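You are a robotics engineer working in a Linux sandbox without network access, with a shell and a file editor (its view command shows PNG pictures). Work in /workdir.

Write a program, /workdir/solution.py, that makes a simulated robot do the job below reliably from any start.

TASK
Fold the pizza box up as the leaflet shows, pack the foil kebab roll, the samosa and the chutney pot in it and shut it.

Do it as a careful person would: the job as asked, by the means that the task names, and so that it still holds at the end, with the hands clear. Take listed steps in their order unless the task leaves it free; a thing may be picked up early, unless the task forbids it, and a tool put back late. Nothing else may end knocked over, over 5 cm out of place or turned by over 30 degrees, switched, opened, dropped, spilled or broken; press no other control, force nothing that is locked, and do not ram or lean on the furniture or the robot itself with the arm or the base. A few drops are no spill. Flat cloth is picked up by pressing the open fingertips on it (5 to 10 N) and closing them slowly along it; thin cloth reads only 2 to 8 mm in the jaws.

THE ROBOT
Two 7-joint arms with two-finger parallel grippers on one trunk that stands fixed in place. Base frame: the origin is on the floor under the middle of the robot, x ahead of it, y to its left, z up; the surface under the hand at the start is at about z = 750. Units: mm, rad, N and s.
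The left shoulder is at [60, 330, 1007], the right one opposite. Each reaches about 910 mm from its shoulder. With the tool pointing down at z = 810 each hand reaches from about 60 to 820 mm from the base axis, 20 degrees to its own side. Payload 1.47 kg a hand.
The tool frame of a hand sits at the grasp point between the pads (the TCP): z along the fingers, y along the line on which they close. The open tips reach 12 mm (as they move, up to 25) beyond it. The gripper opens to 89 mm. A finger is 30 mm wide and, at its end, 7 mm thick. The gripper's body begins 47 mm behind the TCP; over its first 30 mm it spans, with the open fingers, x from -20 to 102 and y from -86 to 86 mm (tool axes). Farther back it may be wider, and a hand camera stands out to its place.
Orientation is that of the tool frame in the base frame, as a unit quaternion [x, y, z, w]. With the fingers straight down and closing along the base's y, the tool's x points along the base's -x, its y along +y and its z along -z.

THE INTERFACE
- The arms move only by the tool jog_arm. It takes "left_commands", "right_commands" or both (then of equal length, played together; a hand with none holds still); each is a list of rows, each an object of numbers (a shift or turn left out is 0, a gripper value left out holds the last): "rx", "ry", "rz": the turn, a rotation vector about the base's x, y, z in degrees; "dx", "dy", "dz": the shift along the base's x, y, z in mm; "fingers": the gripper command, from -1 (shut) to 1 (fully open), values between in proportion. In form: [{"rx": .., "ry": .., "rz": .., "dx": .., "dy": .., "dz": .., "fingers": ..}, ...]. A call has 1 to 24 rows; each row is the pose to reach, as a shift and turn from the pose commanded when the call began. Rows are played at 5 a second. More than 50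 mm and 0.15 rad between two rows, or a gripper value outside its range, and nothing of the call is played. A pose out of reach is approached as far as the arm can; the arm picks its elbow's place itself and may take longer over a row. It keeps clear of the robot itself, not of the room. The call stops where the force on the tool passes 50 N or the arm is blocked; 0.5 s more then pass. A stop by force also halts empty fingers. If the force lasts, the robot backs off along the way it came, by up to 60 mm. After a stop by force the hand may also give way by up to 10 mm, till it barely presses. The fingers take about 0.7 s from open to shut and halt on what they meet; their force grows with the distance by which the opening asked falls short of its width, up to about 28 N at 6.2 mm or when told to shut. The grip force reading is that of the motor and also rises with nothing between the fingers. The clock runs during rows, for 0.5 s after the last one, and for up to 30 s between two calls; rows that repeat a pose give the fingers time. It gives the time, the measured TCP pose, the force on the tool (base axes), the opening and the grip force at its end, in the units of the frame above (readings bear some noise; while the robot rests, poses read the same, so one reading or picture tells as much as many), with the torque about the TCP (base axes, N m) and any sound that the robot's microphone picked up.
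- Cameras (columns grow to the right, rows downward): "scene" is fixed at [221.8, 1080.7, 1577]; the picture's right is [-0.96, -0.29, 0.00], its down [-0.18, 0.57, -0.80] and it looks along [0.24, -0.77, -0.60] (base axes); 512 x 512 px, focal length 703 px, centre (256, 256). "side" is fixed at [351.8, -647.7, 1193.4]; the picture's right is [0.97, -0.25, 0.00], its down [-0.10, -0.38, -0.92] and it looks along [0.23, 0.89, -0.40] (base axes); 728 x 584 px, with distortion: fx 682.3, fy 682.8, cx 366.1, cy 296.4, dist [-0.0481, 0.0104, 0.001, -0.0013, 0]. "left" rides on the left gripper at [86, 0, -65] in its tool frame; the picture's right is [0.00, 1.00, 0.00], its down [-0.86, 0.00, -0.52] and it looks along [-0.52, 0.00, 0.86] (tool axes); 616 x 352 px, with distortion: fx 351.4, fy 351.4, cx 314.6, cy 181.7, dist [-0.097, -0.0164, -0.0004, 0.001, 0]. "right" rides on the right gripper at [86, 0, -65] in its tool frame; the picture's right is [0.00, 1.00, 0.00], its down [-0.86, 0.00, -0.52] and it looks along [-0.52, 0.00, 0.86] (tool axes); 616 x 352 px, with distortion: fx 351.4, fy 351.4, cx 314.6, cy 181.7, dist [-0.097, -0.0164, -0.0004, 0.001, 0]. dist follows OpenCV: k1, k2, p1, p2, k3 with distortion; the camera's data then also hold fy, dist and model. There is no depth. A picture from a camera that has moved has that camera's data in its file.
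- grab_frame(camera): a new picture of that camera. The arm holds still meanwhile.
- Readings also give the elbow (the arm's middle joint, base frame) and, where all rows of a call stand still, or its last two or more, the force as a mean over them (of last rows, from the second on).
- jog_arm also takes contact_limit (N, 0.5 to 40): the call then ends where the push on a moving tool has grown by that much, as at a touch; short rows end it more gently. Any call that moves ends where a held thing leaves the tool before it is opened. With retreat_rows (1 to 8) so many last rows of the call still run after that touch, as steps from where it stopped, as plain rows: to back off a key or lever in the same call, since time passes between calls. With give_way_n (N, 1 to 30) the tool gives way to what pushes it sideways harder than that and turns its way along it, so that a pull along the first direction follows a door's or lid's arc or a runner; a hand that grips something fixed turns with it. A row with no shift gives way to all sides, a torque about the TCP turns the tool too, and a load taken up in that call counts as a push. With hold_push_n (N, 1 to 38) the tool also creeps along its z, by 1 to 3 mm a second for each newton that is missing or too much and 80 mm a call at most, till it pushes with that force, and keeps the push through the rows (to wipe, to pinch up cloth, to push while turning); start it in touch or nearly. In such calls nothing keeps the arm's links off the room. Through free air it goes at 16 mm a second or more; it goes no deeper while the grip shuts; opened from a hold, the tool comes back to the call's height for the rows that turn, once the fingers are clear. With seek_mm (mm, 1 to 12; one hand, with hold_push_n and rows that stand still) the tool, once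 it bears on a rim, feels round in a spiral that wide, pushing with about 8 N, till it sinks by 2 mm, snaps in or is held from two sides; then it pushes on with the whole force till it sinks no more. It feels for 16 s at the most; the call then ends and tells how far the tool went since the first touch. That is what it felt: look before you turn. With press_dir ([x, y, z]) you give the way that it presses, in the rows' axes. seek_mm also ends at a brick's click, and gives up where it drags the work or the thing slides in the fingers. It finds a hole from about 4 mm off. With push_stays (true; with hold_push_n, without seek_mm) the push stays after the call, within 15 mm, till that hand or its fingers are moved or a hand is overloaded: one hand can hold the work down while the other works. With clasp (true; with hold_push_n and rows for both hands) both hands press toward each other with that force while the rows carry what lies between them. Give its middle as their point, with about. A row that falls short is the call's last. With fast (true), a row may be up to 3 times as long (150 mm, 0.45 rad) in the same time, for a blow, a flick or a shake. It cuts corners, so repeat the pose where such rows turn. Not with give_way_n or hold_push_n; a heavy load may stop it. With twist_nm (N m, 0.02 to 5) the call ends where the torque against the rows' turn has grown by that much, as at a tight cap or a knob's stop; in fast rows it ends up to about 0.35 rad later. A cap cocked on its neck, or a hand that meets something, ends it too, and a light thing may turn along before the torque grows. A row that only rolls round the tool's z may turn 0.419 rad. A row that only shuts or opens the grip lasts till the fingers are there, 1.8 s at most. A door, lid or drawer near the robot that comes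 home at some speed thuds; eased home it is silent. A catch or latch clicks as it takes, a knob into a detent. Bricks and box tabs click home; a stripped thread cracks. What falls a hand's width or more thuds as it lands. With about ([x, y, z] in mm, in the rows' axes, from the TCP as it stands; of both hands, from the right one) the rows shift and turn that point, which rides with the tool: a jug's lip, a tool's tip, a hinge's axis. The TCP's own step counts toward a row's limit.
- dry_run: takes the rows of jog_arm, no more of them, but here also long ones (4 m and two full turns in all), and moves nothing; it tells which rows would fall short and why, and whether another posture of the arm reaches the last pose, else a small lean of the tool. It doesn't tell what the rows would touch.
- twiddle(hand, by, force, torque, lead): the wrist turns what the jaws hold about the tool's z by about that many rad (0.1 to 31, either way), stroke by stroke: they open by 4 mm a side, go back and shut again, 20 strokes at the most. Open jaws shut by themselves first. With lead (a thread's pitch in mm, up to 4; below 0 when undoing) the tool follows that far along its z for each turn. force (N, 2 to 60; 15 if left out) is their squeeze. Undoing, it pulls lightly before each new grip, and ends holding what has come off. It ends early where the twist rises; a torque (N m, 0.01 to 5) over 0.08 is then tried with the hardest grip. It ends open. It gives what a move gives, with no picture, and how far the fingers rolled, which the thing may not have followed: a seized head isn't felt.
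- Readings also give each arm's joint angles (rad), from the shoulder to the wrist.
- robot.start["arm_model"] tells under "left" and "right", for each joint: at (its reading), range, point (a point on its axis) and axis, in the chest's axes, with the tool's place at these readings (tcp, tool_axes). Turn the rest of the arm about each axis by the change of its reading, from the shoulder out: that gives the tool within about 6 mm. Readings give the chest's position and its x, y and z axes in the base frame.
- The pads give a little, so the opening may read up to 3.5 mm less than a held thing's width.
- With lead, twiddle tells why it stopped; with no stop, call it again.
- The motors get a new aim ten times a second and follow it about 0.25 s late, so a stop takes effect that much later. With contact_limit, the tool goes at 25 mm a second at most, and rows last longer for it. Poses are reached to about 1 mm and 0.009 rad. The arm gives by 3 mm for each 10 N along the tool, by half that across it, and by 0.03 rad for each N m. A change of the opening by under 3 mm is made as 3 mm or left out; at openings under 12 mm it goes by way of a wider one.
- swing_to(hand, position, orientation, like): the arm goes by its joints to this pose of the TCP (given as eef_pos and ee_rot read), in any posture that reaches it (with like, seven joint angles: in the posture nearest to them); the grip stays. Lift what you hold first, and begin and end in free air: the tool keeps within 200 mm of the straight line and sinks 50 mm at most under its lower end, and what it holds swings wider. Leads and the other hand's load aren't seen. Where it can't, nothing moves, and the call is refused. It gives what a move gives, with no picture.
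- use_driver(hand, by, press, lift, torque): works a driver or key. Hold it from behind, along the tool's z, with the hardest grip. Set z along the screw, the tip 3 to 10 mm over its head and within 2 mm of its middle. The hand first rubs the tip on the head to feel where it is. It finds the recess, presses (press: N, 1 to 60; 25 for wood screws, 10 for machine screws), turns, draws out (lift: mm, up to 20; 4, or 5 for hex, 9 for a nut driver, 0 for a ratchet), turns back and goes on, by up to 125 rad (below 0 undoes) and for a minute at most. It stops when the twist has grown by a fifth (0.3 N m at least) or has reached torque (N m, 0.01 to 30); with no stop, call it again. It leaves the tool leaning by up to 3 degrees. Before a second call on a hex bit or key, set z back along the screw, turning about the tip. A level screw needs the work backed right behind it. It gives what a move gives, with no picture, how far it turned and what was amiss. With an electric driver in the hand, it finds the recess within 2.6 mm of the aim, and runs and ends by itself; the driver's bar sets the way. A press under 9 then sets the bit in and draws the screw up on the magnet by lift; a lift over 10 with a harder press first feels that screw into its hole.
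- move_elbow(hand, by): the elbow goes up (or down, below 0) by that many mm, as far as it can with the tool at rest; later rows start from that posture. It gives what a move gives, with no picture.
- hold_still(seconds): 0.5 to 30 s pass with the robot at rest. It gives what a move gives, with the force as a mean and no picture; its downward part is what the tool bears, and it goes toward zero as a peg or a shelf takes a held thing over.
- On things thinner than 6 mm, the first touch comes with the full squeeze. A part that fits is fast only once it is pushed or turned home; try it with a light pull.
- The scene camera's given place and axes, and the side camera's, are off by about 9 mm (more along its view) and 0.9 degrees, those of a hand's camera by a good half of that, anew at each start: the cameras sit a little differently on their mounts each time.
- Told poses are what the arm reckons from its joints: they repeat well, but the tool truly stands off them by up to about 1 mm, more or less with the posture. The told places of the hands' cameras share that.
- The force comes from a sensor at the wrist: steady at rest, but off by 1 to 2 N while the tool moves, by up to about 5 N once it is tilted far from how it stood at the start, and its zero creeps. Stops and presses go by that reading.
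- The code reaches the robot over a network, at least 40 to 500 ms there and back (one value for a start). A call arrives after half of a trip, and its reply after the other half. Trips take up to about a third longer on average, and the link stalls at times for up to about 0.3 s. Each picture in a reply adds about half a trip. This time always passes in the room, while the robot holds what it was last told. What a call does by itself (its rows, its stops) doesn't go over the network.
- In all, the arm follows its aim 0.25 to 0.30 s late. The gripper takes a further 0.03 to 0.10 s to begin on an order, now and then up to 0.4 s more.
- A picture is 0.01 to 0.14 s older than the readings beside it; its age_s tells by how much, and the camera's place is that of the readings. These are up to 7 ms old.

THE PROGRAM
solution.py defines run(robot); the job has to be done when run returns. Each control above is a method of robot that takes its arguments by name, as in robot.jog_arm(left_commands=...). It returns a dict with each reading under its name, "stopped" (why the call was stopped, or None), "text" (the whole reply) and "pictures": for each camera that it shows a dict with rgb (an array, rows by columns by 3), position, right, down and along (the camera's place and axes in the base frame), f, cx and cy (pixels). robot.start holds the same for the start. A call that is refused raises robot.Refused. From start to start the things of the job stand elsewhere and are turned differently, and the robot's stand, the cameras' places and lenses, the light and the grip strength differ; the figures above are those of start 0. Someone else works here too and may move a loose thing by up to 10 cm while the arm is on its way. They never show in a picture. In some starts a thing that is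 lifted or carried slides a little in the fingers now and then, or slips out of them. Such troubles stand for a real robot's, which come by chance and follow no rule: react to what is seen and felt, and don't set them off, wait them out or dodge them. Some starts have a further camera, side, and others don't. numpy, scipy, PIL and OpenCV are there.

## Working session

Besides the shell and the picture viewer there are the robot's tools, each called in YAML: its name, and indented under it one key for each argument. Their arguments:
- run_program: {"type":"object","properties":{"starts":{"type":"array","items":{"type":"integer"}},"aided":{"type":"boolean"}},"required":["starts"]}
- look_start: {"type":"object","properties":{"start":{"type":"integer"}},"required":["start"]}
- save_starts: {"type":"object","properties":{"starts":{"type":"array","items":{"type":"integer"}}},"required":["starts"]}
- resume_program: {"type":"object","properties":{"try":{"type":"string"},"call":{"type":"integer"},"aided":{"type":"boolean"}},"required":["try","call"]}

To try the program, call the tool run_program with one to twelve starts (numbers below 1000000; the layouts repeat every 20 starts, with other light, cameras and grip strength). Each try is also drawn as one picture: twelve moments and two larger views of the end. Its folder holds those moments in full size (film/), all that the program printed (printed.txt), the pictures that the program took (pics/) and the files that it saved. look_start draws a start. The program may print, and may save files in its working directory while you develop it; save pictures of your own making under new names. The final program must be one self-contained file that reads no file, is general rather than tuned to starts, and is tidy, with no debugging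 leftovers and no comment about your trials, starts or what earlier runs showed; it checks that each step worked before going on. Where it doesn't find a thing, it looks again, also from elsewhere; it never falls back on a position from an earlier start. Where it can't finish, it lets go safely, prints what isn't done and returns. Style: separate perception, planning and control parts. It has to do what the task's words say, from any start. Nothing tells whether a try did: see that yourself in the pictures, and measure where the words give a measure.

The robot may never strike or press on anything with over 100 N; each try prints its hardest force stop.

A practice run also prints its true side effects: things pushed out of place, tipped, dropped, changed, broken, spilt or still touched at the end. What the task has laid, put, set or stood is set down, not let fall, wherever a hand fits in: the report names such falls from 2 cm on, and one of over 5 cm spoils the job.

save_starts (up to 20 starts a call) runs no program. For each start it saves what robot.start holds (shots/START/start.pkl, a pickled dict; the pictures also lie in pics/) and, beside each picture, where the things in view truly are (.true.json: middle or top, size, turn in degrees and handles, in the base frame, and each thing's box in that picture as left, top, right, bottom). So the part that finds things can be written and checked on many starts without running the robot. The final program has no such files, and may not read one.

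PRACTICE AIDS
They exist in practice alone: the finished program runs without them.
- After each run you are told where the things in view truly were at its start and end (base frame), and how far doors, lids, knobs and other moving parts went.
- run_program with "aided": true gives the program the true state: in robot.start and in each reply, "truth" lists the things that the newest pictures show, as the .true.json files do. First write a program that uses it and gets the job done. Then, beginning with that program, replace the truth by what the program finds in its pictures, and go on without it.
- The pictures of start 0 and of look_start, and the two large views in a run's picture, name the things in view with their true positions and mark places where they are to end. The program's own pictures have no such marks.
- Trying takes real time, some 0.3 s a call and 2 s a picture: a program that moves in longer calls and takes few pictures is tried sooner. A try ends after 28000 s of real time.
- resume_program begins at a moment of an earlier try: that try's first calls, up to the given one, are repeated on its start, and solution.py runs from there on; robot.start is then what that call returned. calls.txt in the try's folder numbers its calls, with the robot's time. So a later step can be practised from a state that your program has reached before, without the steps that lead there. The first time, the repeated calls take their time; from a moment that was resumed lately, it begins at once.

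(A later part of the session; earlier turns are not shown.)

```bash
cd /workdir && cat src/40_planning.py src/50_control.py src/52_watch.py
```

```text
# ======================================================================================
# Planning
# ======================================================================================

HOVER, FOOD_HOVER = 170.0, 150.0      # the fingertips' heights for looks at the box and at a food


@dataclass
class Spot:
    """A place for a hand's fingertips in the box's frame; edge picks a side of the blade."""
    hand: str
    tip: tuple
    heading: float
    lean: float = 0.0
    edge: float = 0.0

    def pose(self, box, gap=0.0):
        axes = pointing_down(box.yaw + self.heading, self.lean)
        return tcp_for(box.at(self.tip), axes, gap, self.edge), axes

    def at_height(self, height):
        return replace(self, tip=(*self.tip[:2], height))


def pin_spot(hand, x, y, lean=25):
    """Where a hand pins the card down, leaning to its own side to leave the other hand room."""
    return Spot(hand, (x, y, CARD), 90 * SIDE[hand], lean, BLADE)


@dataclass
class Fold:
    """A flap that one hand folds, at a place along its crease, while the other pins the card.

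    The pin pushes toward the flap by `brace` of its force. Card springs back, so the flap is
    folded to `over` in order to stay at about `rest`.
    """
    name: str
    along: float
    pin: Spot
    brace: float
    over: float
    rest: float

    @property
    def panel(self):
        return PANELS[self.name]

    @property
    def crease(self):
        outward = np.abs(self.panel.outward)
        return self.panel.crease * outward + (X + Y - outward) * self.along

    def spot(self, outward, height=0.0):
        tip = self.crease + outward * self.panel.outward + height * UP
        return Spot(OTHER[self.pin.hand], tip, bearing(*self.panel.outward[:2]), edge=-BLADE)

    def spots(self):
        return [self.pin, self.spot(self.panel.length + 6), self.spot(-self.panel.length, 60)]


def side_fold(side, hand):
    """The fold of a side wall while this hand pins the base."""
    return Fold(f"{side} side", -5 * SIDE[hand], pin_spot(hand, 20 * SIDE[side], 5 * SIDE[hand]), 0.27, 159, 93)


# The wings are left leaning outward: pressing on the side walls, they are what keeps the lid shut.
LID_FLAPS = (Fold("right wing", 260, pin_spot("right", -15, 245), 0.28, 98, 49),
             Fold("flap", 0, pin_spot("right", 0, 225), 0.28, 168, 100),
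             Fold("left wing", 260, pin_spot("right", 15, 245), 0.28, 98, 49))
END_PINS = {"back": pin_spot("right", 0, -30, 20), "front": pin_spot("left", 0, 20, 18)}
FRONT = Fold("front wall", 0, END_PINS["front"], 0.2, 90, 90)
FRONT_LENGTH = 111.0
LID_PIN = pin_spot("right", -20, 10, 8)
LID_LENGTH = FLAP_HINGE - LID_HINGE
# Stretches of the lid's way over: the back wall's fold, the lid's, and the fingers' place along the lid.
# As the lid comes upright they bear down along it, which keeps the loose tray from sliding.
SHUTTING = (((38, 0, 140), (50, 0, 140), (60, 0, 140), (67, 2, 139), (74, 4, 138)),
            ((80, 7, 137), (86, 11, 136), (91, 16, 135.5), (94, 23, 135.5)),
            ((93, 33, 135.5), (92, 45, 135.5)),
            ((91, 58, 135.5), (90, 70, 135.5), (90, 79, 135.5)))
CLASP_END = SHUTTING[-1][-1]


def ear_spot(side, end, angle, clear=0.0):
    """Where a finger stands against the outer face of an ear that is turned by this angle."""
    along, outward = vec(-sin(angle), cos(angle)), vec(cos(angle), sin(angle))
    x, y = vec(94, EAR_HINGE) + 34 * along + (np.abs(outward) @ (14, BLADE) + CARD / 2 + clear) * outward
    sx, sy = -SIDE[side], 1 if end == "back" else -1
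    return Spot(OTHER[END_PINS[end].hand], (sx * x, sy * y, 20), 90 * sy)


def wall_spot(side, height=20.0):
    """Where the left hand grips a side wall."""
    return Spot("left", (-SIDE[side] * SIDE_HINGE, 0, height), -90)


def lid_point(back, lid, along, under):
    """A point along the lid and off its inner face, in the box's frame."""
    hinge = vec(0, END_HINGE + (LID_HINGE - END_HINGE) * cos(back), CARD / 2 + (LID_HINGE - END_HINGE) * sin(back))
    return hinge + turn(X, back + lid) @ vec(0, along, under)


def wing_spot(back, out=0.0, off=0.0):
    """Where the left hand holds the right wing as the back wall stands at this angle."""
    lean = back - 38
    tip = lid_point(back, 0, 95, 20.5) + out * X - off * pointing_down(-90, lean)[:, 2]
    return Spot("left", tip + 86 * X, -90, lean)


def clasp_spot(hand, back, lid, along, half_width=85.5, lift=0.0):
    """Where a finger bears on its wing from outside: the left hand's on the far one."""
    tip = lid_point(back, lid, along, 15) + vec(SIDE[hand] * half_width, 0, lift)
    return Spot(hand, tip, 0 if hand == "left" else 180, 12, -BLADE)


# The hands' outermost places in each stage of the work.
TRAY_WORK = [*END_PINS.values(), FRONT.spot(FRONT_LENGTH + 6),
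             *(ear_spot(side, end, angle, 8) for side in HANDS for end in END_PINS for angle in (-60, 0, 60))]
LID_WORK = [*(spot for fold in LID_FLAPS for spot in fold.spots()), LID_PIN, wing_spot(0), wing_spot(76)]
CLASP_WORK = [clasp_spot(hand, *place) for hand in HANDS
              for place in ((26, 0, 140, 128, 70), SHUTTING[1][-1], (*CLASP_END, 105))]


def over(value, limit, scale):
    return np.maximum(0, (value - limit) / scale) ** 2


@dataclass
class Grip:
    """A hand's hold on a food: the point on the table under the grip, and the tool's axes."""
    hand: str
    point: np.ndarray
    axes: np.ndarray

    def pose(self, gap, lift=0.0, back=0.0):
        """The pose with the lower finger just over the table, lifted, and drawn back along the fingers."""
        low = 3.5 + np.abs(self.axes[2, :2]) @ (BLADE, gap / 2 + 7)
        middle = self.point + UP * (FOOD_HEIGHT / 2 + lift)
        tip = middle + self.axes[:, 2] * ((low - FOOD_HEIGHT / 2) / self.axes[2, 2] - back)
        return tcp_for(tip, self.axes, gap), self.axes


def solid(points):
    """A search tree of the points and of all that lies under them."""
    layers = [points[points[:, 2] - drop > TABLE + 8] - drop * UP for drop in range(0, 240, 8)]
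    return cKDTree(np.unique(np.round(np.vstack(layers) / 4), axis=0) * 4)


class Planner:
    """Chooses where on the table the box is worked on, and how the foods are gripped."""

    def __init__(self, arms, table):
        self.arms, self.table = arms, table

    def free(self, points):
        return self.table.chart.read(self.table.to_things, points)

    def stretch(self, hand, position, axes):
        """The cost of a tool pose at the edge of the arm's reach or close to an arm's foot."""
        away = position - 247 * axes[:, 2] - self.arms[hand].shoulder
        axial = away @ axes[:, 2]
        wrist = np.hypot(axial, np.sqrt((away ** 2).sum(-1) - axial ** 2) - 76)
        cost = over(wrist, 580, 40) + over(wrist, 625, 4) + over(-wrist, -210, 20)
        for part, arm in itertools.product((vec(110, 0, -76), vec(0, 0, -150)), self.arms.values()):
            cost += over(-np.linalg.norm((position + axes @ part - arm.shoulder)[..., :2], axis=-1), -150, 20)
        return cost

    def card_cost(self, box, shifts):
        """The cost of the box, moved by each of the shifts, touching things or leaving the table."""
        rim = np.vstack(list(box.points("rim").values()))[::3]
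        rim = rim[rim[:, 2] < TABLE + 60]
        nearest = box.at(PANELS["base"].corners)[:, 0].min() + shifts[:, 0]
        return over(-self.free(rim + shifts[:, None]).min(1), -18, 7) + over(self.table.edge + 12, nearest, 5)

    def place_cost(self, box, spots, shifts):
        cost = self.card_cost(box, shifts) + (box.yaw / 30) ** 2 + over(box.x + shifts[:, 0], self.table.edge + 110, 50)
        reach, crowd, overhang = [], [], [0 * cost]
        for spot in spots:
            position, axes = spot.pose(box)
            reach.append(self.stretch(spot.hand, position + shifts, axes))
            if spot.tip[2] < 45:
                crowd.append(over(-self.free(position + 24 * axes[:, 2] + shifts), -38, 8))
                camera = position + axes @ vec(92, 0, -62) + shifts
                overhang.append(over(-self.table.chart.read(self.table.to_clutter, camera), -80, 80))
        return cost + np.max(reach, 0) + np.max(crowd + [0 * cost], 0) + np.sum(overhang, 0)

    def place(self, box, spots):
        """The box at the best place for a stage; where it is, if that is nearly as good."""
        shifts = block(self.table.edge + np.arange(100, 220, 8), np.arange(-260, 300, 8), [0])
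        best, least = box, self.place_cost(box, spots, np.zeros((1, 3)))[0] - 0.6
        for yaw in range(0, 25, 4):
            costs = self.place_cost(replace(box, x=0, y=0, yaw=yaw), spots, shifts)
            if costs.min() < least:
                x, y, _ = shifts[costs.argmin()]
                best, least = replace(box, x=x, y=y, yaw=yaw), costs.min()
        return best

    def pair_cost(self, box, *spots):
        """The cost of both hands at their spots at once: joints near their ends, arms near each other."""
        arms = [self.arms[spot.hand] for spot in spots]
        postures = [arm.posture(*spot.pose(box)) for arm, spot in zip(arms, spots)]
        if any(joints is None for joints in postures):
            return 100
        first, second = (arm.spheres(joints) for arm, joints in zip(arms, postures))
        overlap = first[:, 3, None] + second[:, 3] - np.linalg.norm(first[:, None, :3] - second[:, :3], axis=2)
        return over(overlap.max(), 31, 4) + over(-min(map(Arm.room, arms, postures)), -0.3, 0.1)

    def first_side(self, box):
        """The side that is best folded where the blank lies, and by which hand."""
        def cost(fold):
            pin, start, end = fold.spots()
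            pairs = (pin.at_height(HOVER), start.at_height(HOVER)), (pin, start), (pin, end)
            return (self.place_cost(box, fold.spots(), np.zeros((1, 3)))[0] + 1.5 * (fold.name == "right side")
                    + max(self.pair_cost(box, *pair) for pair in pairs))

        return min((side_fold(side, hand) for side in HANDS for hand in HANDS), key=cost)

    def route(self, box, goal):
        """Places of the box on a way to the goal that keeps it clear of the things."""
        start, end = vec(box.x, box.y, box.yaw), vec(goal.x, goal.y, goal.yaw)

        def way(via):
            return [Box(*place, box.folds) for a, b in ((start, via), (via, end)) for place in np.linspace(a, b, 6)[1:]]

        def cost(via):
            near = sum(self.card_cost(place, np.zeros((1, 3)))[0] for place in way(via))
            return near + 0.02 * (norm((via - start) * [1, 1, 4]) + norm((end - via) * [1, 1, 4]))

        vias = [start + (end - start) * shares + aside
                for shares in block((0, 0.5, 1), (0, 0.5, 1), (0, 0.5, 1)) for aside in (0, 40 * Y)]
        return way(min(vias, key=cost))

    def grip_cost(self, grip, gap, obstacles):
        position, axes = grip.pose(gap)
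        points = position + hand_points(gap) @ axes.T
        clearance = obstacles.query(points, distance_upper_bound=20)[0].min()
        clutter = self.table.chart.read(self.table.to_clutter, points).min()
        return (self.stretch(grip.hand, position, axes) / 3 + over(-clearance, -12, 4) + over(-clutter, -25, 20)
                + (axes[2, 1] / 0.22) ** 2 + (axes[2, 0] / 0.6) ** 2)

    def grips(self, food):
        """The ways to grip a food, with the hand upright or leaning toward the robot."""
        for hand, heading in itertools.product(HANDS, food.yaw + np.arange(0, 360, food.kind.grip_step)):
            across = turn(UP, heading)[:, 1]
            spread = (food.outline() - food.centre) @ across
            point = food.centre + across * (spread.min() + spread.max()) / 2
            yield Grip(hand, point, pointing_down(heading))
            for lean, way in itertools.product(range(4, 33, 4), (X, food.centre - self.arms[hand].shoulder)):
                yield Grip(hand, point, turn(np.cross(way, UP), lean) @ pointing_down(heading))

    def berth(self, kind, box, others):
        """The food's own place in the box, or the nearest one that the others leave free."""
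        shifts = block(np.arange(-80, 81, 5), np.arange(-80, 81, 5), [0])
        places = [Food(kind, box.at(vec(*kind.berth, CARD) + shift), box.yaw + 90) for shift in shifts]
        taken = cKDTree(np.vstack([box.points("rim", ["base"])["base"], *(other.cloud() for other in others)])[:, :2])

        def cost(place):
            room = taken.query(place.spine()[:, :2])[0].min() - kind.width / 2
            return over(-room, -14, 4) + norm(box.local(place.centre)[:2] - kind.berth) / 25

        return min((place for place in places if place.lies_in(box)), key=cost).centre

    def carriage(self, take, put, box):
        """The points over which a food is carried round the raised lid, and how high."""
        cloud = box.cloud()

        def height(way):
            path = np.vstack([np.linspace(a, b, 16) for a, b in zip(way, way[1:])])
            return cloud[cKDTree(path[:, :2]).query(cloud[:, :2])[0] < 60, 2].max() - TABLE + 18

        beside = [box.at((x, box.local(put.point)[1], 0)) for x in (-185, 185)]
        ways = [(take.point, via, put.point) for via in ((take.point + put.point) / 2, *beside)]
        way = min(ways, key=lambda way: height(way) + 0.05 * (norm(way[1] - way[0]) + norm(way[2] - way[1])))
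        return [replace(take, point=way[0]), replace(take, point=way[1]), put], max(height(way), WALL + 21)

    def transfer(self, food, box, others, like=None):
        """The grip with which to take a food, and the one in which that sets it down in the box."""
        kind = food.kind
        obstacles = solid(np.vstack([box.cloud(), *(other.cloud() for other in others)]))

        def take_cost(grip):
            changed = like is not None and (grip.hand != like.hand or norm(turn_between(grip.axes, like.axes)) > 0.28)
            return self.grip_cost(grip, kind.wide, obstacles) + 2 * changed

        takes = sorted(((take_cost(grip), grip) for grip in self.grips(food)), key=lambda pair: pair[0])
        turns = wrap(box.yaw + 90 - food.yaw + np.arange(0, 360, 180 if kind.period == 180 else 30))
        berth = self.berth(kind, box, others)
        best, least = None, 30
        for cost, take in takes[:60]:
            arm = self.arms[take.hand]
            joints = arm.posture(*take.pose(kind.width)) if cost < least else None
            if joints is None or arm.posture(*take.pose(kind.width, back=FOOD_HOVER)) is None:
                continue
            for angle in turns[np.abs(turns) <= 120]:
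                spin = turn(UP, angle)
                put = Grip(take.hand, berth + spin @ (take.point - food.centre), spin @ take.axes)
                total = cost + self.grip_cost(put, kind.width + 12, obstacles) + (angle / 180) ** 2
                ends = arm.posture(*put.pose(kind.width)) if total < least else None
                if ends is not None and abs(ends[6] - joints[6]) < 2.8:
                    best, least = (take, put), total
        if best is None:
            raise Setback(f"there is no way to grip the {kind.name}")
        return best

# ======================================================================================
# Control
# ======================================================================================

class Rig:
    """The two arms: their readings, their commanded poses and the plain moves."""

    MOST_ROWS, MOST_TURN = 24, 0.13
    CLEAR = TABLE + 190
    PARKING = {"left": vec(330, 330, 1080), "right": vec(330, -270, 1080)}

    def __init__(self, robot):
        self.robot = robot
        self.reading = robot.start
        self.arms = {hand: Arm(hand, robot.start) for hand in HANDS}
        self.aim = {hand: self.pose(hand) for hand in HANDS}
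        self.pressing = {}
        self.clicks = 0
        self.laden = False

    def pose(self, hand):
        return vec(*self.reading[f"{hand}_eef_pos"]), Rotation.from_quat(self.reading[f"{hand}_ee_rot"]).as_matrix()

    def force(self, hand):
        return vec(*self.reading[f"{hand}_ft_force"])

    def gap(self, hand):
        return self.reading[f"{hand}_finger_gap"]

    def squeeze(self, hand):
        return self.reading[f"{hand}_gripper_force"]

    def joints(self, hand):
        return vec(*self.reading[f"{hand}_joint angles"])

    def outward(self, hand):
        """The level way from the shoulder. As the joints give, a push down skids this way, and the reverse."""
        return unit((self.aim[hand][0] - self.arms[hand].shoulder) * [1, 1, 0])

    def call(self, control, **arguments):
        try:
            return getattr(self.robot, control)(**arguments)
        except self.robot.Refused as refusal:
            raise Setback(f"{control} was refused: {refusal}") from None

    def act(self, control, **arguments):
        self.reading = self.call(control, **arguments)
        self.clicks += self.reading["text"].count("click")

    def wait(self, seconds):
        self.act("hold_still", seconds=seconds)

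    def picture(self, hand):
        return self.call("grab_frame", camera=hand)["pictures"][hand]

    def play(self, rows, gap=None, **options):
        """Play {hand: [pose, ...]}, one pose a row."""
        done, total = 0, len(next(iter(rows.values())))
        while done < total:
            part = {hand: poses[done:done + self.MOST_ROWS] for hand, poses in rows.items()}
            commands = {f"{hand}_commands": [self.row(hand, pose, gap) for pose in poses]
                        for hand, poses in part.items()}
            self.act("jog_arm", **commands, **options)
            stopped, short = self.reading["stopped"], "out of reach" in self.reading["text"]
            for hand, poses in part.items():
                self.aim[hand] = self.pose(hand) if stopped or short else poses[-1]
                if short and norm(self.pose(hand)[0] - poses[-1][0]) > 10:
                    raise Setback(f"the {hand} hand fell short of its aim")
            if not stopped:
                done += self.MOST_ROWS
            elif "left the tool" in stopped and not self.laden:
                hand, poses = next(iter(part.items()))
                done += int(np.argmin([norm(pose[0] - self.aim[hand][0]) for pose in poses]))
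            else:
                self.pressing.clear()
                self.aim = {hand: self.pose(hand) for hand in HANDS}
                raise (Slip if "left the tool" in stopped else Setback)(stopped)

    def row(self, hand, pose, gap):
        position, axes = self.aim[hand]
        values = np.r_[pose[0] - position, np.degrees(turn_between(axes, pose[1]))]
        row = dict(zip(("dx", "dy", "dz", "rx", "ry", "rz"), map(float, values)))
        if gap is not None:
            row["fingers"] = float(np.clip(2 * gap / OPEN - 1, -1, 1))
        return row

    def move_both(self, paths, step=40, gap=None, **options):
        """Go straight from pose to pose along {hand: [pose, ...]}, at most step mm a row."""
        rows = {hand: [] for hand in paths}
        last = {hand: self.aim[hand] for hand in paths}
        for stage in zip(*paths.values()):
            legs = {hand: (pose[0] - last[hand][0], turn_between(last[hand][1], pose[1]))
                    for hand, pose in zip(paths, stage)}
            count = int(max(max(norm(shift) / step, norm(spin) / self.MOST_TURN) for shift, spin in legs.values())) + 1
            for hand, (shift, spin) in legs.items():
                position, axes = last[hand]
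                rows[hand] += [(position + shift * k, Rotation.from_rotvec(spin * k).as_matrix() @ axes)
                               for k in np.arange(1, count + 1) / count]
                last[hand] = rows[hand][-1]
        self.play(rows, gap, **options)

    def move(self, hand, *poses, step=40, gap=None, **options):
        self.move_both({hand: poses}, step, gap, **options)

    def lower(self, hand, pose, way=UP):
        """Come in on a pose from the given way, and stop at any touch over the last stretch."""
        position, axes = pose
        height = (self.aim[hand][0] - position) @ way / (way @ way)
        self.move(hand, (position + way * height, axes), (position + way * min(height, 90), axes))
        self.move(hand, pose, step=15, contact_limit=7)

    def shift(self, hand, by, step=40, gap=None):
        position, axes = self.aim[hand]
        self.move(hand, (position + by, axes), step=step, gap=gap)

    def set_gap(self, hand, gap):
        self.play({hand: [self.aim[hand]]}, gap)

    def grip_card(self, hand):
        self.set_gap(hand, 0)
        if not 1.2 < self.gap(hand) < 6:
            raise Setback("the card is not in the fingers")

    def let_go(self, hand):
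        if self.gap(hand) > 1.2:
            self.set_gap(hand, self.gap(hand) + 14)

    def rise(self, hand, height, gap=None):
        if self.aim[hand][0][2] < height - 1:
            self.shift(hand, UP * (height - self.aim[hand][0][2]), gap=gap)

    def swing(self, hand, pose):
        """Go by the joints to a pose, arriving in a posture with room to work."""
        joints = self.arms[hand].posture(*pose)
        if joints is None:
            raise Setback(f"the {hand} hand cannot reach {pose[0].round()}")
        self.act("swing_to", hand=hand, position=pose[0].tolist(), like=joints.tolist(),
                 orientation=Rotation.from_matrix(pose[1]).as_quat().tolist())
        self.aim[hand] = self.pose(hand)
        if self.reading["stopped"]:
            raise Setback(self.reading["stopped"])

    def park(self, hand):
        if norm(self.aim[hand][0] - self.PARKING[hand]) > 20:
            self.rise(hand, self.CLEAR)
            self.swing(hand, (self.PARKING[hand], pointing_down(90 * SIDE[hand])))

    def bring(self, poses):
        """Bring the given hands to their poses in free air, and park a hand that has none."""
        for hand in HANDS:
            self.rise(hand, self.CLEAR)
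        if max(map(self.gap, HANDS)) > 1:
            self.play({hand: [self.aim[hand]] for hand in HANDS}, 0)
        for hand in HANDS:
            if hand not in poses or len(poses) > 1:
                self.park(hand)
        for hand, pose in poses.items():
            self.swing(hand, pose)

    def pin(self, hand, force, brace):
        """Press down with the fingertips and keep pressing while the other hand works."""
        push, outward = brace - UP, self.outward(hand)
        aside = np.cross(UP, outward) * SIDE[hand]
        # The arm is softer along its reach than across it: the way to press is not that of the push.
        way = unit(-UP + outward * (0.72 * push @ outward - 0.45) + aside * (1.6 * push @ aside - 0.08))
        self.pressing[hand] = way
        self.play({hand: [self.aim[hand]] * 10}, hold_push_n=float(min(38, force * push @ way)),
                  push_stays=True, press_dir=way.tolist())

    def unpin(self, hand):
        way = self.pressing.pop(hand, None)
        if way is not None:
            position, axes = self.aim[hand]
            self.move(hand, (position - way * 22, axes), (position - way * 22 + UP * 20, axes), step=7.5)
            self.aim[hand] = self.pose(hand)



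class Watch:
    """What is known of the box, the foods and the table, and the looks that keep it up to date."""

    # For the left and the right hand: the TCP's x, y and z, the heading and the lean.
    LOOKOUTS = (((310, 230, 1120, 160, 0), (310, -190, 1120, -160, 0)),
                ((640, 200, 1090, 0, -25), (640, -110, 1090, 0, -25)),
                ((520, 330, 1090, 90, 0), (520, -230, 1090, -90, 0)))
    FOOD_AREA = (300, -420), (900, 520)
    SURE, LIKE = 0.62, 0.3     # the least share of outline on edges, and the least score of a food

    def __init__(self, rig):
        self.rig = rig
        self.cameras = {}
        self.box = Box()
        self.loose = []         # the creases whose angles are read from the pictures
        self.foods = {}
        self.table = None

    def shot(self, hand, picture=None):
        other = OTHER[hand]
        arm = self.rig.arms[other].spheres(self.rig.joints(other))
        return hand, picture or self.rig.picture(hand), self.rig.gap(hand), arm

    def view(self, hand, picture, gap, other_arm):
        return View(picture, self.cameras[hand], gap, other_arm)

    def views(self, *hands):
        return [self.view(*self.shot(hand)) for hand in hands]

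    def look_round(self):
        shots = []
        for hand in HANDS:
            self.rig.rise(hand, self.rig.CLEAR)
        self.rig.play({hand: [self.rig.aim[hand]] for hand in HANDS}, 0)
        for pair in self.LOOKOUTS:
            for hand, (*position, heading, lean) in zip(HANDS, pair):
                self.rig.swing(hand, (vec(*position), pointing_down(heading, lean)))
            shots += [self.shot(hand) for hand in HANDS]
        return shots

    def survey(self):
        """Find the flat blank, trim the cameras on it, and chart the foods and the table."""
        shots = [self.shot(hand) for hand in HANDS] + self.look_round()
        self.cameras = {hand: Camera(white_of([shot[1] for shot in shots if shot[0] == hand])) for hand in HANDS}
        views = [self.view(*shot) for shot in shots]
        self.box, sureness = fit_box(views, search_box(views, Box()), calibrate=True, spans=(16, 12, 8, 5, 3, 3))
        if sureness < 0.75:
            raise Setback("the blank was not found")
        self.chart(views)

    def chart(self, views):
        found = [find_food(kind, views, *self.FOOD_AREA, 2.5) for kind in KINDS]
        self.foods.update({food.kind.name: food for food in found if food.score > self.LIKE})
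        self.table = Table(views, self.box, [food for food in self.foods.values() if not food.lies_in(self.box)])

    def find_again(self):
        """Look from all round for the box and the foods."""
        views = [self.view(*shot) for shot in self.look_round()]
        self.follow(views, doubt=self.loose)
        self.chart(views)

    def follow(self, views, doubt=()):
        """Fit the box to new views, reading afresh the creases in doubt; gives how far it has moved."""
        box, sureness = fit_box(views, self.box, self.loose)
        if sureness < self.SURE:
            other = fit_box(views, search_box(views, self.box), self.loose)
            box, sureness = max((box, sureness), other, key=lambda fit: sum(view.match(fit[0]) for view in views))
        if doubt:
            for name in doubt:
                box = box.folded({name: read_fold(views, box, name)})
            box, sureness = fit_box(views, box, self.loose)
        if sureness < self.SURE - 0.15:
            raise Setback("the box was not made out")
        moved, self.box = box.apart(self.box), box
        return moved

    def expect(self, folds):
        self.box = self.box.folded(folds)
        self.loose += [name for name in folds if name not in self.loose]

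    def lock(self, folds):
        self.box = self.box.folded(folds)
        self.loose = [name for name in self.loose if name not in folds]

    def spot_food(self, kind, views, near, radius):
        """The food, if the views show it within the radius of a point."""
        food = find_food(kind, views, near[:2] - radius, near[:2] + radius, 1.5, self.table)
        if food.score < self.LIKE:
            return None
        self.foods[kind.name] = food
        return food
```

```bash
cd /workdir && cat src/55_skills.py
```

```text
class Finger:
    """A shut hand at work on the box, in a frame with x along its heading and z up from the table."""

    def __init__(self, rig, box, origin):
        self.rig, self.hand = rig, origin.hand
        self.origin, self.tool = origin.pose(box)
        self.frame = turn(UP, box.yaw + origin.heading)
        self.zero = np.zeros(3)

    @property
    def tip(self):
        return (self.rig.pose(self.hand)[0] - self.origin) @ self.frame

    @property
    def aim(self):
        return (self.rig.aim[self.hand][0] - self.origin) @ self.frame

    @property
    def force(self):
        return (self.rig.force(self.hand) - self.zero) @ self.frame

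    def pose_at(self, point):
        return self.origin + self.frame @ point, self.tool

    def go(self, *points, step=40):
        self.rig.move(self.hand, *map(self.pose_at, points), step=step)

    def lower(self, point):
        """Come down on a point from above, and take the force there for zero."""
        self.rig.lower(self.hand, self.pose_at(point))
        self.zero = self.rig.force(self.hand)

    def loading(self, force, angle):
        """The shift that brings the push on the end of a flap at this angle to the given force."""
        along = vec(cos(angle), 0, sin(angle))
        return -along * (force - self.force @ along) / 2.2 + Y * self.force[1] / 3

    def prise(self, end, radius, angles, push=22):
        """Lift a flat flap by friction on its end, so that it stays up a little, and get under it.

        Gives where the flap's end and the table were felt, less where they were expected.
        """
        self.go((end + 6, 0, -1), step=2)
        for _ in range(3):
            if self.force[2] > 2 or self.tip[2] < -1:
                break
            self.go(self.aim - 1.5 * UP)
        floor = self.tip[2] if self.force[2] > 2 else 0.7      # beyond the table's edge, none is felt
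        light = self.aim + UP * (floor - self.tip[2] + max(0, self.force[2]) / 3.3 + 0.4)
        self.go(light, (end - 3, 0, light[2]), step=2)
        for _ in range(4):
            if self.force[0] > 14:
                break
            shift = self.loading(18, 0)
            sink = 0.33 * (self.frame @ shift) @ self.rig.outward(self.hand)
            self.go(self.aim + shift + UP * (sink + (self.force[2] - 2) / 3), step=3)
        felt = self.tip[0]
        if abs(felt - end) > 7:
            raise Setback("the flap's end was not where it was seen")

        def arc_to(angle, force):
            now = np.degrees(np.arcsin(np.clip((self.tip[2] - floor) / radius, 0, 1)))
            unweight = UP * max(0, self.force[2]) / 3 * (now < 2)
            arc = radius * vec(cos(angle) - cos(now), 0, sin(angle) - sin(now))
            return self.aim + arc + self.loading(force, now) + unweight

        self.go(arc_to(5, push), step=3.5)
        for _ in range(5):
            if not 4 < self.force[0] < push - 1:
                break
            self.go(self.aim + 1.5 * self.loading(push + 1, 5), step=2)
        for angle in angles:
            self.go(arc_to(angle, push), step=3.5)
            if self.force[0] < 4:
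                raise Setback("the finger slipped off the flap's end")
        self.go(arc_to(17, 4), step=5)
        self.go((felt + 5, 0, self.tip[2]), (felt + 5, 0, floor + 1.5), (felt - 4, 0, floor + 1.5), step=6)
        return vec(felt - end, 0, floor)

    def push_over(self, crease, length, over):
        """From under a flap's end, fold it to an angle, dwell there and ease it back."""
        self.go(*(crease + vec(length * cos(a) + 1.5 * sin(a) - 4, 0, length * (sin(a) - sin(14)) + 1.5)
                  for a in (30, 45, 60)), step=5)
        if self.force[0] < 1.5:
            raise Setback("the flap did not come up with the finger")
        hinge, radius = crease + UP * CARD / 2, length - 7

        def behind(angle):
            return hinge + turn(-Y, angle) @ vec(radius, 0, -CARD / 2)

        if over < 110:
            self.go(behind(over) - 3 * UP, step=9)
            self.go(behind(75) - 3 * UP, behind(45), behind(45) + 10 * X, step=7)
            return
        self.go(behind(90) - 3 * UP, *map(behind, (105, 120, 135)), step=9)
        for _ in range(14):
            arm = self.tip - hinge
            angle = bearing(arm[0], arm[2]) + 1.4
            if norm(self.force) > 24 or angle > over - 1:
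                break
            along, _, onward = turn(-Y, angle).T
            outward = np.clip(self.force @ along / 3 + (radius - np.hypot(arm[0], arm[2])) / 2, -2, 2)
            ahead = np.clip(1.1 * (over - angle), 2, 5.5)
            self.go(self.aim + onward * ahead + along * outward + Y * self.force[1] / 3, step=3)
        self.rig.wait(2.5)
        self.go(*map(behind, (135, 120, 105)), step=8)
        self.go(behind(90), behind(75), step=2.5)
        self.go(crease + vec(18, 0, length + 15))

    def stand_front_up(self, crease):
        """From under the inner wall's end, raise the front wall and tip the inner wall over it."""
        radius = FRONT_LENGTH - 6
        for angle in (16, 24, 33, 43, 55, 68, 82):
            if angle > 16:
                wanted = np.interp(angle, (20, 45, 70), (4.5, 3.5, 3))
                radius += np.clip(0.6 * (self.force[0] - wanted), -2, 3) * cos(angle)
            self.go(crease + vec(radius * cos(angle), 0, radius * sin(angle) - 13), step=6)
        self.go(*(crease + vec(-2 - 42 * sin(a), 0, 56 + 42 * cos(a)) for a in (30, 45, 60, 75)), step=6)
        if self.force[2] < 1.5:
            raise Setback("the front wall did not come up with the finger")


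class WallRoller:
    """The right hand rolling the inner wall over the ears and working its tabs into their slots."""

    HAND = "right"
    OUTER = ((90, -104), (105, -102), (120, -99), (135, -98.5), (150, -98), (165, -98), (175, -98))

    def __init__(self, rig, box, zero):
        self.rig, self.box, self.zero = rig, box, zero

    def jaws(self, outer, inner, height, step=5):
        """Put the fingers' faces at two values of the box's y."""
        gap = max(inner - outer, 0)
        pose = Spot(self.HAND, (0, (outer + inner) / 2, height), 0).pose(self.box, gap)
        self.rig.move(self.HAND, pose, step=step, gap=gap)

    def relax(self, down):
        """Give way to the forces on the shut jaws, but for a push down."""
        position, axes = self.rig.aim[self.HAND]
        give = (self.rig.force(self.HAND) - self.zero - down * UP) / (4, 4, 3)
        self.rig.play({self.HAND: [(position + give, axes)]}, 0)

    def rock(self, angles, finger, down):
        """Tilt the shut jaws, angle by angle, about the tip of the outer (-1) or inner (1) finger."""
        for angle in angles:
            position, axes = self.rig.aim[self.HAND]
            pivot = position + 25 * axes[:, 2] + finger * self.box.axes[:, 1] * self.rig.gap(self.HAND) / 2
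            tilt = turn(self.box.axes[:, 0], angle)
            self.rig.play({self.HAND: [(pivot + tilt @ (position - pivot), tilt @ axes)]}, 0)
            self.relax(down)

    def roll(self):
        """With one finger on the inner wall, open the other behind the front wall and close on both."""
        self.jaws(-56.5, -56.5, 68, 40)
        self.jaws(-80, -56.5, 68, 40)
        self.jaws(-104, -54, 66, 40)
        for angle, outer in self.OUTER:
            inner = -90 + 38 * sin(angle) - 1.5 * cos(angle)
            self.jaws(outer, inner, 56 + 38 * cos(angle) + 1.5 * sin(angle) - (6.4 if angle > 110 else 0))
        self.rig.set_gap(self.HAND, 0)
        if not 5 < self.rig.gap(self.HAND) < 27:
            raise Setback("the inner wall did not roll over")

    def latch(self):
        """Rock the tabs over the base and back until both have clicked home."""
        clicks = self.rig.clicks
        for _ in range(3):
            self.relax(2)
        for _ in range(3):
            self.rock((4, 4, 4, -4, -4, -4), -1, 2)
            self.rig.wait(2)
            self.rock((-4, -4, -4, 4, 4, 4), 1, 6)
            if self.rig.clicks >= clicks + 2:
                break

    def press_home(self):
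        """Let go and press the wall's top down with a finger; gives the height at which it ends."""
        self.rig.set_gap(self.HAND, 25)
        self.rig.shift(self.HAND, 50 * UP)
        self.rig.set_gap(self.HAND, 0)
        finger = Finger(self.rig, self.box, Spot(self.HAND, (0, -90, 0), 0))
        finger.lower((0, 0, 62))
        for _ in range(8):
            finger.go(finger.aim - 3.5 * UP)
            if finger.force[2] > 29:
                break
        height = finger.tip[2]
        finger.go((0, 0, 70), step=10)
        return height


class FoodHandler:
    """One hand taking a food up with a light squeeze, carrying it and setting it down."""

    STEP = 3.1      # the jaws make none under 3 mm

    def __init__(self, rig, hand, kind):
        self.rig, self.hand, self.kind = rig, hand, kind
        self.gap = kind.grip + 3 * self.STEP

    def tighten(self, share=1.0):
        """Close step by step until the jaws feel this share of the food's squeeze."""
        while self.rig.squeeze(self.hand) < share * self.kind.squeeze:
            if self.gap < self.kind.grip - 1.5 * self.STEP:
                self.rig.laden = False
                raise Setback(f"the {self.kind.name} is not in the fingers")
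            self.gap -= self.STEP
            self.rig.set_gap(self.hand, self.gap)

    def pick(self, take):
        rig, hand, wide = self.rig, self.hand, self.kind.wide
        rig.move(hand, take.pose(wide, back=55), gap=wide)
        rig.move(hand, take.pose(wide, back=5), step=6, contact_limit=4)
        rig.move(hand, take.pose(self.kind.grip), gap=self.gap)
        self.tighten()
        rig.laden = True
        self.carry(take, 12, back=3, step=6)

    def carry(self, grip, lift, back=0.0, **options):
        """Move with the food, taking a firmer hold wherever it shifts in the fingers."""
        for _ in range(5):
            try:
                self.rig.move(self.hand, grip.pose(self.kind.grip, lift, back), **options)
                return self.tighten(0.75)
            except Slip:
                self.rig.wait(0.5)
                self.tighten()
        raise Setback(f"the {self.kind.name} keeps slipping")

    def carry_along(self, grips, height):
        """Carry the food over the places of these grips."""
        for grip in grips:
            back = 0 if grip is grips[-1] else 15
            self.carry(grip, height + back * grip.axes[2, 2], back, step=25)

    def set_down(self, put):
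        """Lower the food until it bears, let go and draw the hand out."""
        rig, hand = self.rig, self.hand
        self.carry(put, 16, step=12, contact_limit=4)
        zero = rig.force(hand)
        rig.laden = False
        for lift in np.arange(13.5, -2, -2.5):
            rig.move(hand, put.pose(self.kind.grip, lift))
            if (rig.force(hand) - zero)[2] > 1.8:
                break
        rig.set_gap(hand, self.kind.width + 12)
        rig.move(hand, put.pose(self.kind.grip, lift, back=40), step=12)
        rig.move(hand, put.pose(self.kind.grip, FOOD_HOVER - 55, back=55))
```

```bash
cd /workdir && cat src/60_job.py
```

```text
# ======================================================================================
# The job
# ======================================================================================

class Job:
    """The leaflet's steps, the packing and the shutting. A step that fails is tried anew."""

    TRIES = 4

    def __init__(self, robot):
        self.rig = Rig(robot)
        self.watch = Watch(self.rig)

    @property
    def box(self):
        return self.watch.box

    @property
    def planner(self):
        return Planner(self.rig.arms, self.watch.table)

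    def steps(self):
        return [("find the blank and the foods", self.watch.survey),
                ("fold one side up", self.fold_first_side),
                ("fold the other side up", self.fold_second_side),
                *((f"fold the {end} ears in", partial(self.fold_ears, end)) for end in END_PINS),
                ("stand the front wall up and roll it over", self.roll_front),
                *((f"fold the lid's {fold.name} up", partial(self.fold_flap, fold, LID_WORK)) for fold in LID_FLAPS),
                ("raise the lid", self.raise_lid),
                *((f"pack the {kind.name}", partial(self.pack, KINDS[:i + 1])) for i, kind in enumerate(KINDS)),
                ("shut the lid", self.shut_lid)]

    def carry_out(self):
        steps = self.steps()
        while steps and self.attempt(*steps[0]):
            steps.pop(0)
        self.withdraw()
        print("Not done: " + "; ".join(title for title, _ in steps) if steps else "The box is packed and shut.")

    def attempt(self, title, step):
        for count in range(self.TRIES):
            try:
                if count and self.watch.table:
                    self.withdraw()
                    self.watch.find_again()
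                step()
                return True
            except Setback as setback:
                print(f"Setback in the step '{title}': {setback}")
        return False

    def withdraw(self):
        """Let go of whatever is held or pressed, and take both hands clear."""
        self.rig.laden = False
        for hand in HANDS:
            for action in (self.rig.unpin, self.rig.let_go, partial(self.rig.rise, height=self.rig.CLEAR)):
                with suppress(Setback):
                    action(hand)
        for hand in (*HANDS, "left"):
            with suppress(Setback):
                self.rig.park(hand)

    def take_by_wall(self, side, goal=None):
        """Grip a side wall, which sets it upright; at wish, slide the box by it to a goal."""
        rig, low, high = self.rig, wall_spot(side), wall_spot(side, HOVER)
        rig.bring({low.hand: high.pose(self.box)})
        self.watch.follow(self.watch.views(low.hand))
        rig.set_gap(low.hand, 36)
        rig.lower(low.hand, low.pose(self.box))
        rig.grip_card(low.hand)
        if goal:
            rig.move(low.hand, *map(low.pose, self.planner.route(self.box, goal)), step=15)
            self.watch.box = replace(goal, folds=self.box.folds)
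        self.watch.box = self.box.folded({f"{side} side": 90})
        rig.set_gap(low.hand, 30)
        rig.move(low.hand, high.pose(self.box))
        rig.set_gap(low.hand, 0)
        self.watch.follow(self.watch.views(low.hand))

    def standing_sides(self):
        return [side for side in HANDS if self.box.fold(f"{side} side") > 79]

    def settle_box(self, spots):
        """Slide the box to where the hands can work at these spots."""
        for _ in range(3):
            goal = self.planner.place(self.box, spots)
            if goal is self.box:
                return
            self.take_by_wall(max(HANDS, key=lambda side: min(60, self.box.fold(f"{side} side"))), goal)
            if self.box.apart(goal) < 12:
                return
        raise Setback("the box would not go to its place")

    def pin_down(self, pin, force, lookout, brace=(0, 0, 0)):
        """Pin the card with one hand, and take a look at it with the other."""
        rig = self.rig
        rig.bring({spot.hand: spot.at_height(HOVER).pose(self.box) for spot in (lookout, pin)})
        if self.watch.follow(self.watch.views(lookout.hand)) > 40:
            raise Setback("the box has been moved")
        rig.lower(pin.hand, pin.at_height(CARD + 3).pose(self.box))
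        rig.pin(pin.hand, force, self.box.axes @ brace)
        if self.watch.follow(self.watch.views(lookout.hand)) > 15:
            raise Setback("the box has been moved")

    def fold_first_side(self):
        if not self.standing_sides():
            self.fold_flap(self.planner.first_side(self.box))

    def fold_second_side(self):
        for side in HANDS:
            fold = side_fold(side, side)
            self.fold_flap(fold, TRAY_WORK + fold.spots())

    def fold_flap(self, fold, spots=None):
        """Fold a flap, unless it stands already; with spots, slide the box to where they are in reach."""
        if self.box.fold(fold.name) > fold.rest - 14:
            return
        if spots:
            self.settle_box(spots)
        length = fold.panel.length
        lookout = fold.spot(length + 6, HOVER)
        self.pin_down(fold.pin, 37, lookout, fold.brace * fold.panel.outward)
        finger = Finger(self.rig, self.box, fold.spot(0))
        finger.lower((length + 6, 0, 6))
        ears = [name for name, panel in PANELS.items() if panel.parent == fold.name]
        self.watch.expect({fold.name: self.box.fold(fold.name)})
        if self.box.fold(fold.name) < 12:
            crease = finger.prise(length, length, (11, 22, 33))
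        else:
            crease = np.zeros(3)
            finger.go((length + 6, 0, 1.5), (length - 4, 0, 1.5), step=4)
        finger.push_over(crease, length, fold.over)
        self.watch.expect({fold.name: fold.rest, **dict.fromkeys(ears, -35)})
        self.rig.shift(finger.hand, 40 * UP)
        self.rig.move(finger.hand, lookout.pose(self.box))
        self.rig.unpin(fold.pin.hand)
        self.watch.follow(self.watch.views(finger.hand), doubt=[fold.name, *ears])
        if self.box.fold(fold.name) < fold.rest - 14:
            raise Setback(f"the {fold.name} did not stay up")

    def fold_ears(self, end):
        rig, pin = self.rig, END_PINS[end]
        sides = [side for side in ("right", "left") if self.box.fold(f"{side} {end} ear") < 70]
        if not sides:
            return
        self.settle_box(TRAY_WORK)
        lookouts = [ear_spot(side, end, 0).at_height(HOVER) for side in sides]
        self.pin_down(pin, 16, lookouts[0])
        for side, lookout in zip(sides, lookouts):
            name, hand = f"{side} {end} ear", lookout.hand
            if lookout is not lookouts[0]:
                rig.move(hand, lookout.pose(self.box))
                self.watch.follow(self.watch.views(hand))

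            def poses(*angles, clear=0):
                return [ear_spot(side, end, angle, clear).pose(self.box) for angle in angles]

            first = min(self.box.fold(name), 0) - 18
            rig.lower(hand, *poses(first, clear=8))
            rig.move(hand, *poses(*np.linspace(first, 158, 15)), step=14)
            jammed = norm(rig.force(hand)) > 9
            rig.wait(2.5)
            rig.move(hand, *poses(140, 120, 105), step=8)
            rig.move(hand, *poses(90, 72), step=3)
            rig.rise(hand, TABLE + 110)
            rig.move(hand, lookout.pose(self.box))
            self.watch.expect({name: 86})
            moved = self.watch.follow(self.watch.views(hand), doubt=[name])
            if jammed or moved > 14 or self.box.fold(name) < 70:
                self.watch.expect({name: 0})
                raise Setback(f"the {name} did not go in")
        rig.unpin(pin.hand)

    def roll_front(self):
        rig = self.rig
        self.settle_box(TRAY_WORK)
        for side in HANDS:
            self.take_by_wall(side)
        self.pin_down(FRONT.pin, 35, FRONT.spot(FRONT_LENGTH + 6), FRONT.brace * FRONT.panel.outward)
        finger = Finger(rig, self.box, FRONT.spot(0))
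        finger.lower((FRONT_LENGTH + 6, 0, 6))
        self.watch.expect({name: self.box.fold(name) for name in ("front wall", "wall top", "inner wall")})
        crease = finger.prise(FRONT_LENGTH, 57.5, (10, 20, 30, 37, 43))
        finger.stand_front_up(crease)
        x, y, _ = self.box.at(-Y * (crease[0] + 0.8))
        roller = WallRoller(rig, replace(self.box, x=x, y=y), finger.zero)
        roller.roll()
        roller.latch()
        height = roller.press_home()
        rig.move(finger.hand, FRONT.spot(40, HOVER).pose(self.box))
        rig.unpin(FRONT.pin.hand)
        tray = {name: 90 for name in PANELS if name.endswith(("side", "ear", "front wall", "wall top", "inner wall"))}
        self.watch.expect({name: 90 for name in tray if "wall" in name})
        self.watch.follow(self.watch.views(finger.hand), doubt=["front wall", "wall top"])
        if self.box.fold("front wall") < 80 or not 50 < height < 60:
            raise Setback("the inner wall's tabs did not take")
        self.watch.lock({**tray, "left back ear": 86, "right back ear": 86})

    def raise_lid(self):
        """Break the back wall's crease in by swinging the lid up by a wing."""
        rig, hand = self.rig, wing_spot(0).hand
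        if self.box.fold("back wall") > 15:
            return
        self.settle_box(LID_WORK)
        self.pin_down(LID_PIN, 20, wing_spot(0, 16, 55))

        def poses(*angles, out=0, off=0):
            return [wing_spot(angle, out, off).pose(self.box) for angle in angles]

        rig.move(hand, *poses(0, out=16, off=55), gap=55)
        rig.move(hand, *poses(0, out=16), step=15, contact_limit=7)
        rig.move(hand, *poses(0), step=4, gap=20)
        rig.grip_card(hand)
        self.watch.expect({"back wall": 26, "lid": -1})
        rig.move(hand, *poses(*np.linspace(4, 76, 17)), step=14)
        rig.wait(2.5)
        rig.move(hand, *poses(*range(70, 29, -5)), step=12)
        rig.set_gap(hand, 14)
        rig.move(hand, *poses(30, out=16), step=4, gap=55)
        rig.move(hand, *poses(30, out=16, off=55), step=15)
        rig.unpin(LID_PIN.hand)
        rig.rise(hand, TABLE + 280, gap=0)
        self.watch.follow(self.watch.views(hand), doubt=["back wall"])
        if self.box.fold("back wall") < 15:
            raise Setback("the lid did not stay up")

    def pack(self, kinds):
        """Put those of the foods into the box that are not in it yet, and see that they all lie there."""
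        watch = self.watch
        for kind in kinds:
            if kind.name not in watch.foods:
                raise Setback(f"the {kind.name} was not found")
            if not watch.foods[kind.name].lies_in(self.box):
                if len(kinds) == 1:
                    self.settle_box(CLASP_WORK)
                self.transfer(kind)
        lookout = Spot("left", (0, 15, HOVER), -90)
        self.rig.bring({lookout.hand: lookout.pose(self.box)})
        views = watch.views(lookout.hand)
        watch.follow(views)
        for kind in kinds:
            food = watch.spot_food(kind, views, self.box.origin, 75)
            if food is None or not food.lies_in(self.box):
                raise Setback(f"the {kind.name} does not lie in the box")

    def transfer(self, kind):
        """Carry a food into the box; if anything is in the way, put it back."""
        take, put = self.close_in(kind)
        way, height = self.planner.carriage(take, put, self.box)
        handler = FoodHandler(self.rig, take.hand, kind)
        try:
            handler.pick(take)
            handler.carry_along(way, height)
            if self.watch.follow(self.watch.views(OTHER[take.hand])) > 12:
                raise Setback("the box has been moved")
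            handler.set_down(put)
        except Setback:
            if self.rig.laden:
                self.rig.rise(take.hand, put.pose(kind.grip, height)[0][2])
                handler.carry_along([take], height)
                handler.set_down(take)
            raise

    def close_in(self, kind):
        """Bring an open hand over a food, looking from afar and then from near, and plan its transfer."""
        rig, watch = self.rig, self.watch
        others = [food for food in watch.foods.values() if food.kind is not kind]
        gap = kind.wide
        take, put = self.planner.transfer(watch.foods[kind.name], self.box, others)
        low = False
        for _ in range(8):
            if low:
                rig.move(take.hand, take.pose(gap, back=55), gap=gap)
            else:
                rig.bring({take.hand: take.pose(gap, lift=FOOD_HOVER - 55, back=55)})
            food = watch.spot_food(kind, watch.views(take.hand), take.point, 25 if low else 125)
            if food is None and not low:
                break
            if food is None:
                low = False
                continue
            before = take
            take, put = self.planner.transfer(food, self.box, others, like=take)
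            steady = take.hand == before.hand and norm(turn_between(take.axes, before.axes)) < 0.3
            if low and steady and norm(take.point - before.point) < 8:
                return take, put
            low = steady and norm(take.point - before.point) < 40
        raise Setback(f"the {kind.name} was lost from sight")

    def shut_lid(self):
        rig = self.rig
        if self.box.fold("lid") < 60:
            self.settle_box(CLASP_WORK)
            self.swing_lid_over()
        lookout = Spot("left", (0, -45, HOVER + 40), 0)
        rig.bring({lookout.hand: lookout.pose(self.box)})
        self.watch.follow(self.watch.views(lookout.hand), doubt=["lid"])
        if self.box.fold("lid") < 60:
            raise Setback("the lid sprang open")
        finger = Finger(rig, self.box, lookout.at_height(0))
        finger.go((0, 0, 130))
        finger.zero = rig.force(finger.hand)
        for height in (110, 95, 85, 75, 68, 62, 58, 55, 53, 51):
            finger.go((0, 0, height), step=6)
            if finger.force[2] > 10:
                break
        rig.wait(2.5)
        finger.go((0, 0, 65), step=3)
        rig.move(finger.hand, Spot("left", (110, 0, HOVER), 0).pose(self.box))
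        self.watch.expect({"lid": 90})
        self.watch.follow(self.watch.views(finger.hand), doubt=["lid"])
        if self.box.fold("lid") < 86:
            raise Setback("the lid does not stay shut")

    def swing_lid_over(self):
        """Clasp the wings upright between two fingers and carry the lid over until they are inside."""
        rig, watch = self.rig, self.watch

        def paths(*places):
            return {hand: [clasp_spot(hand, *place).pose(self.box) for place in places] for hand in HANDS}

        def beside(half_width, lift=0.0):
            return self.box.fold("back wall"), self.box.fold("lid"), 140, half_width, lift

        # The right hand comes in from the front, under the left arm.
        rig.bring({"left": clasp_spot("left", *beside(128, 70)).pose(self.box),
                   "right": clasp_spot("right", *CLASP_END, 128, 100).pose(self.box)})
        rig.move_both(paths(beside(128, 70)))
        if watch.follow(watch.views(*HANDS)) > 40:
            raise Setback("the box has been moved")
        rig.move_both(paths(beside(128, 60), beside(128)), 15, contact_limit=7)
        zero = {hand: rig.force(hand) for hand in HANDS}
        rig.move_both(paths(beside(100)), 8)
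        rig.move_both(paths(beside(85.5)), 4)
        for stretch in SHUTTING:
            if any((rig.force(hand) - zero[hand]) @ self.box.axes[:, 0] * SIDE[hand] < 1 for hand in HANDS):
                watch.expect({fold.name: fold.rest for fold in LID_FLAPS})
                raise Setback("a wing slipped from the fingers")
            watch.lock({"left wing": 90, "right wing": 90, "flap": 100})
            rig.move_both(paths(*stretch), 10)
            watch.expect({"back wall": min(stretch[-1][0] - 5, 88), "lid": stretch[-1][1]})
            watch.follow(watch.views(*HANDS))
        rig.move_both(paths((*CLASP_END, 96)), 3)
        rig.move_both(paths((*CLASP_END, 105, 40)))


def run(robot):
    Job(robot).carry_out()
```

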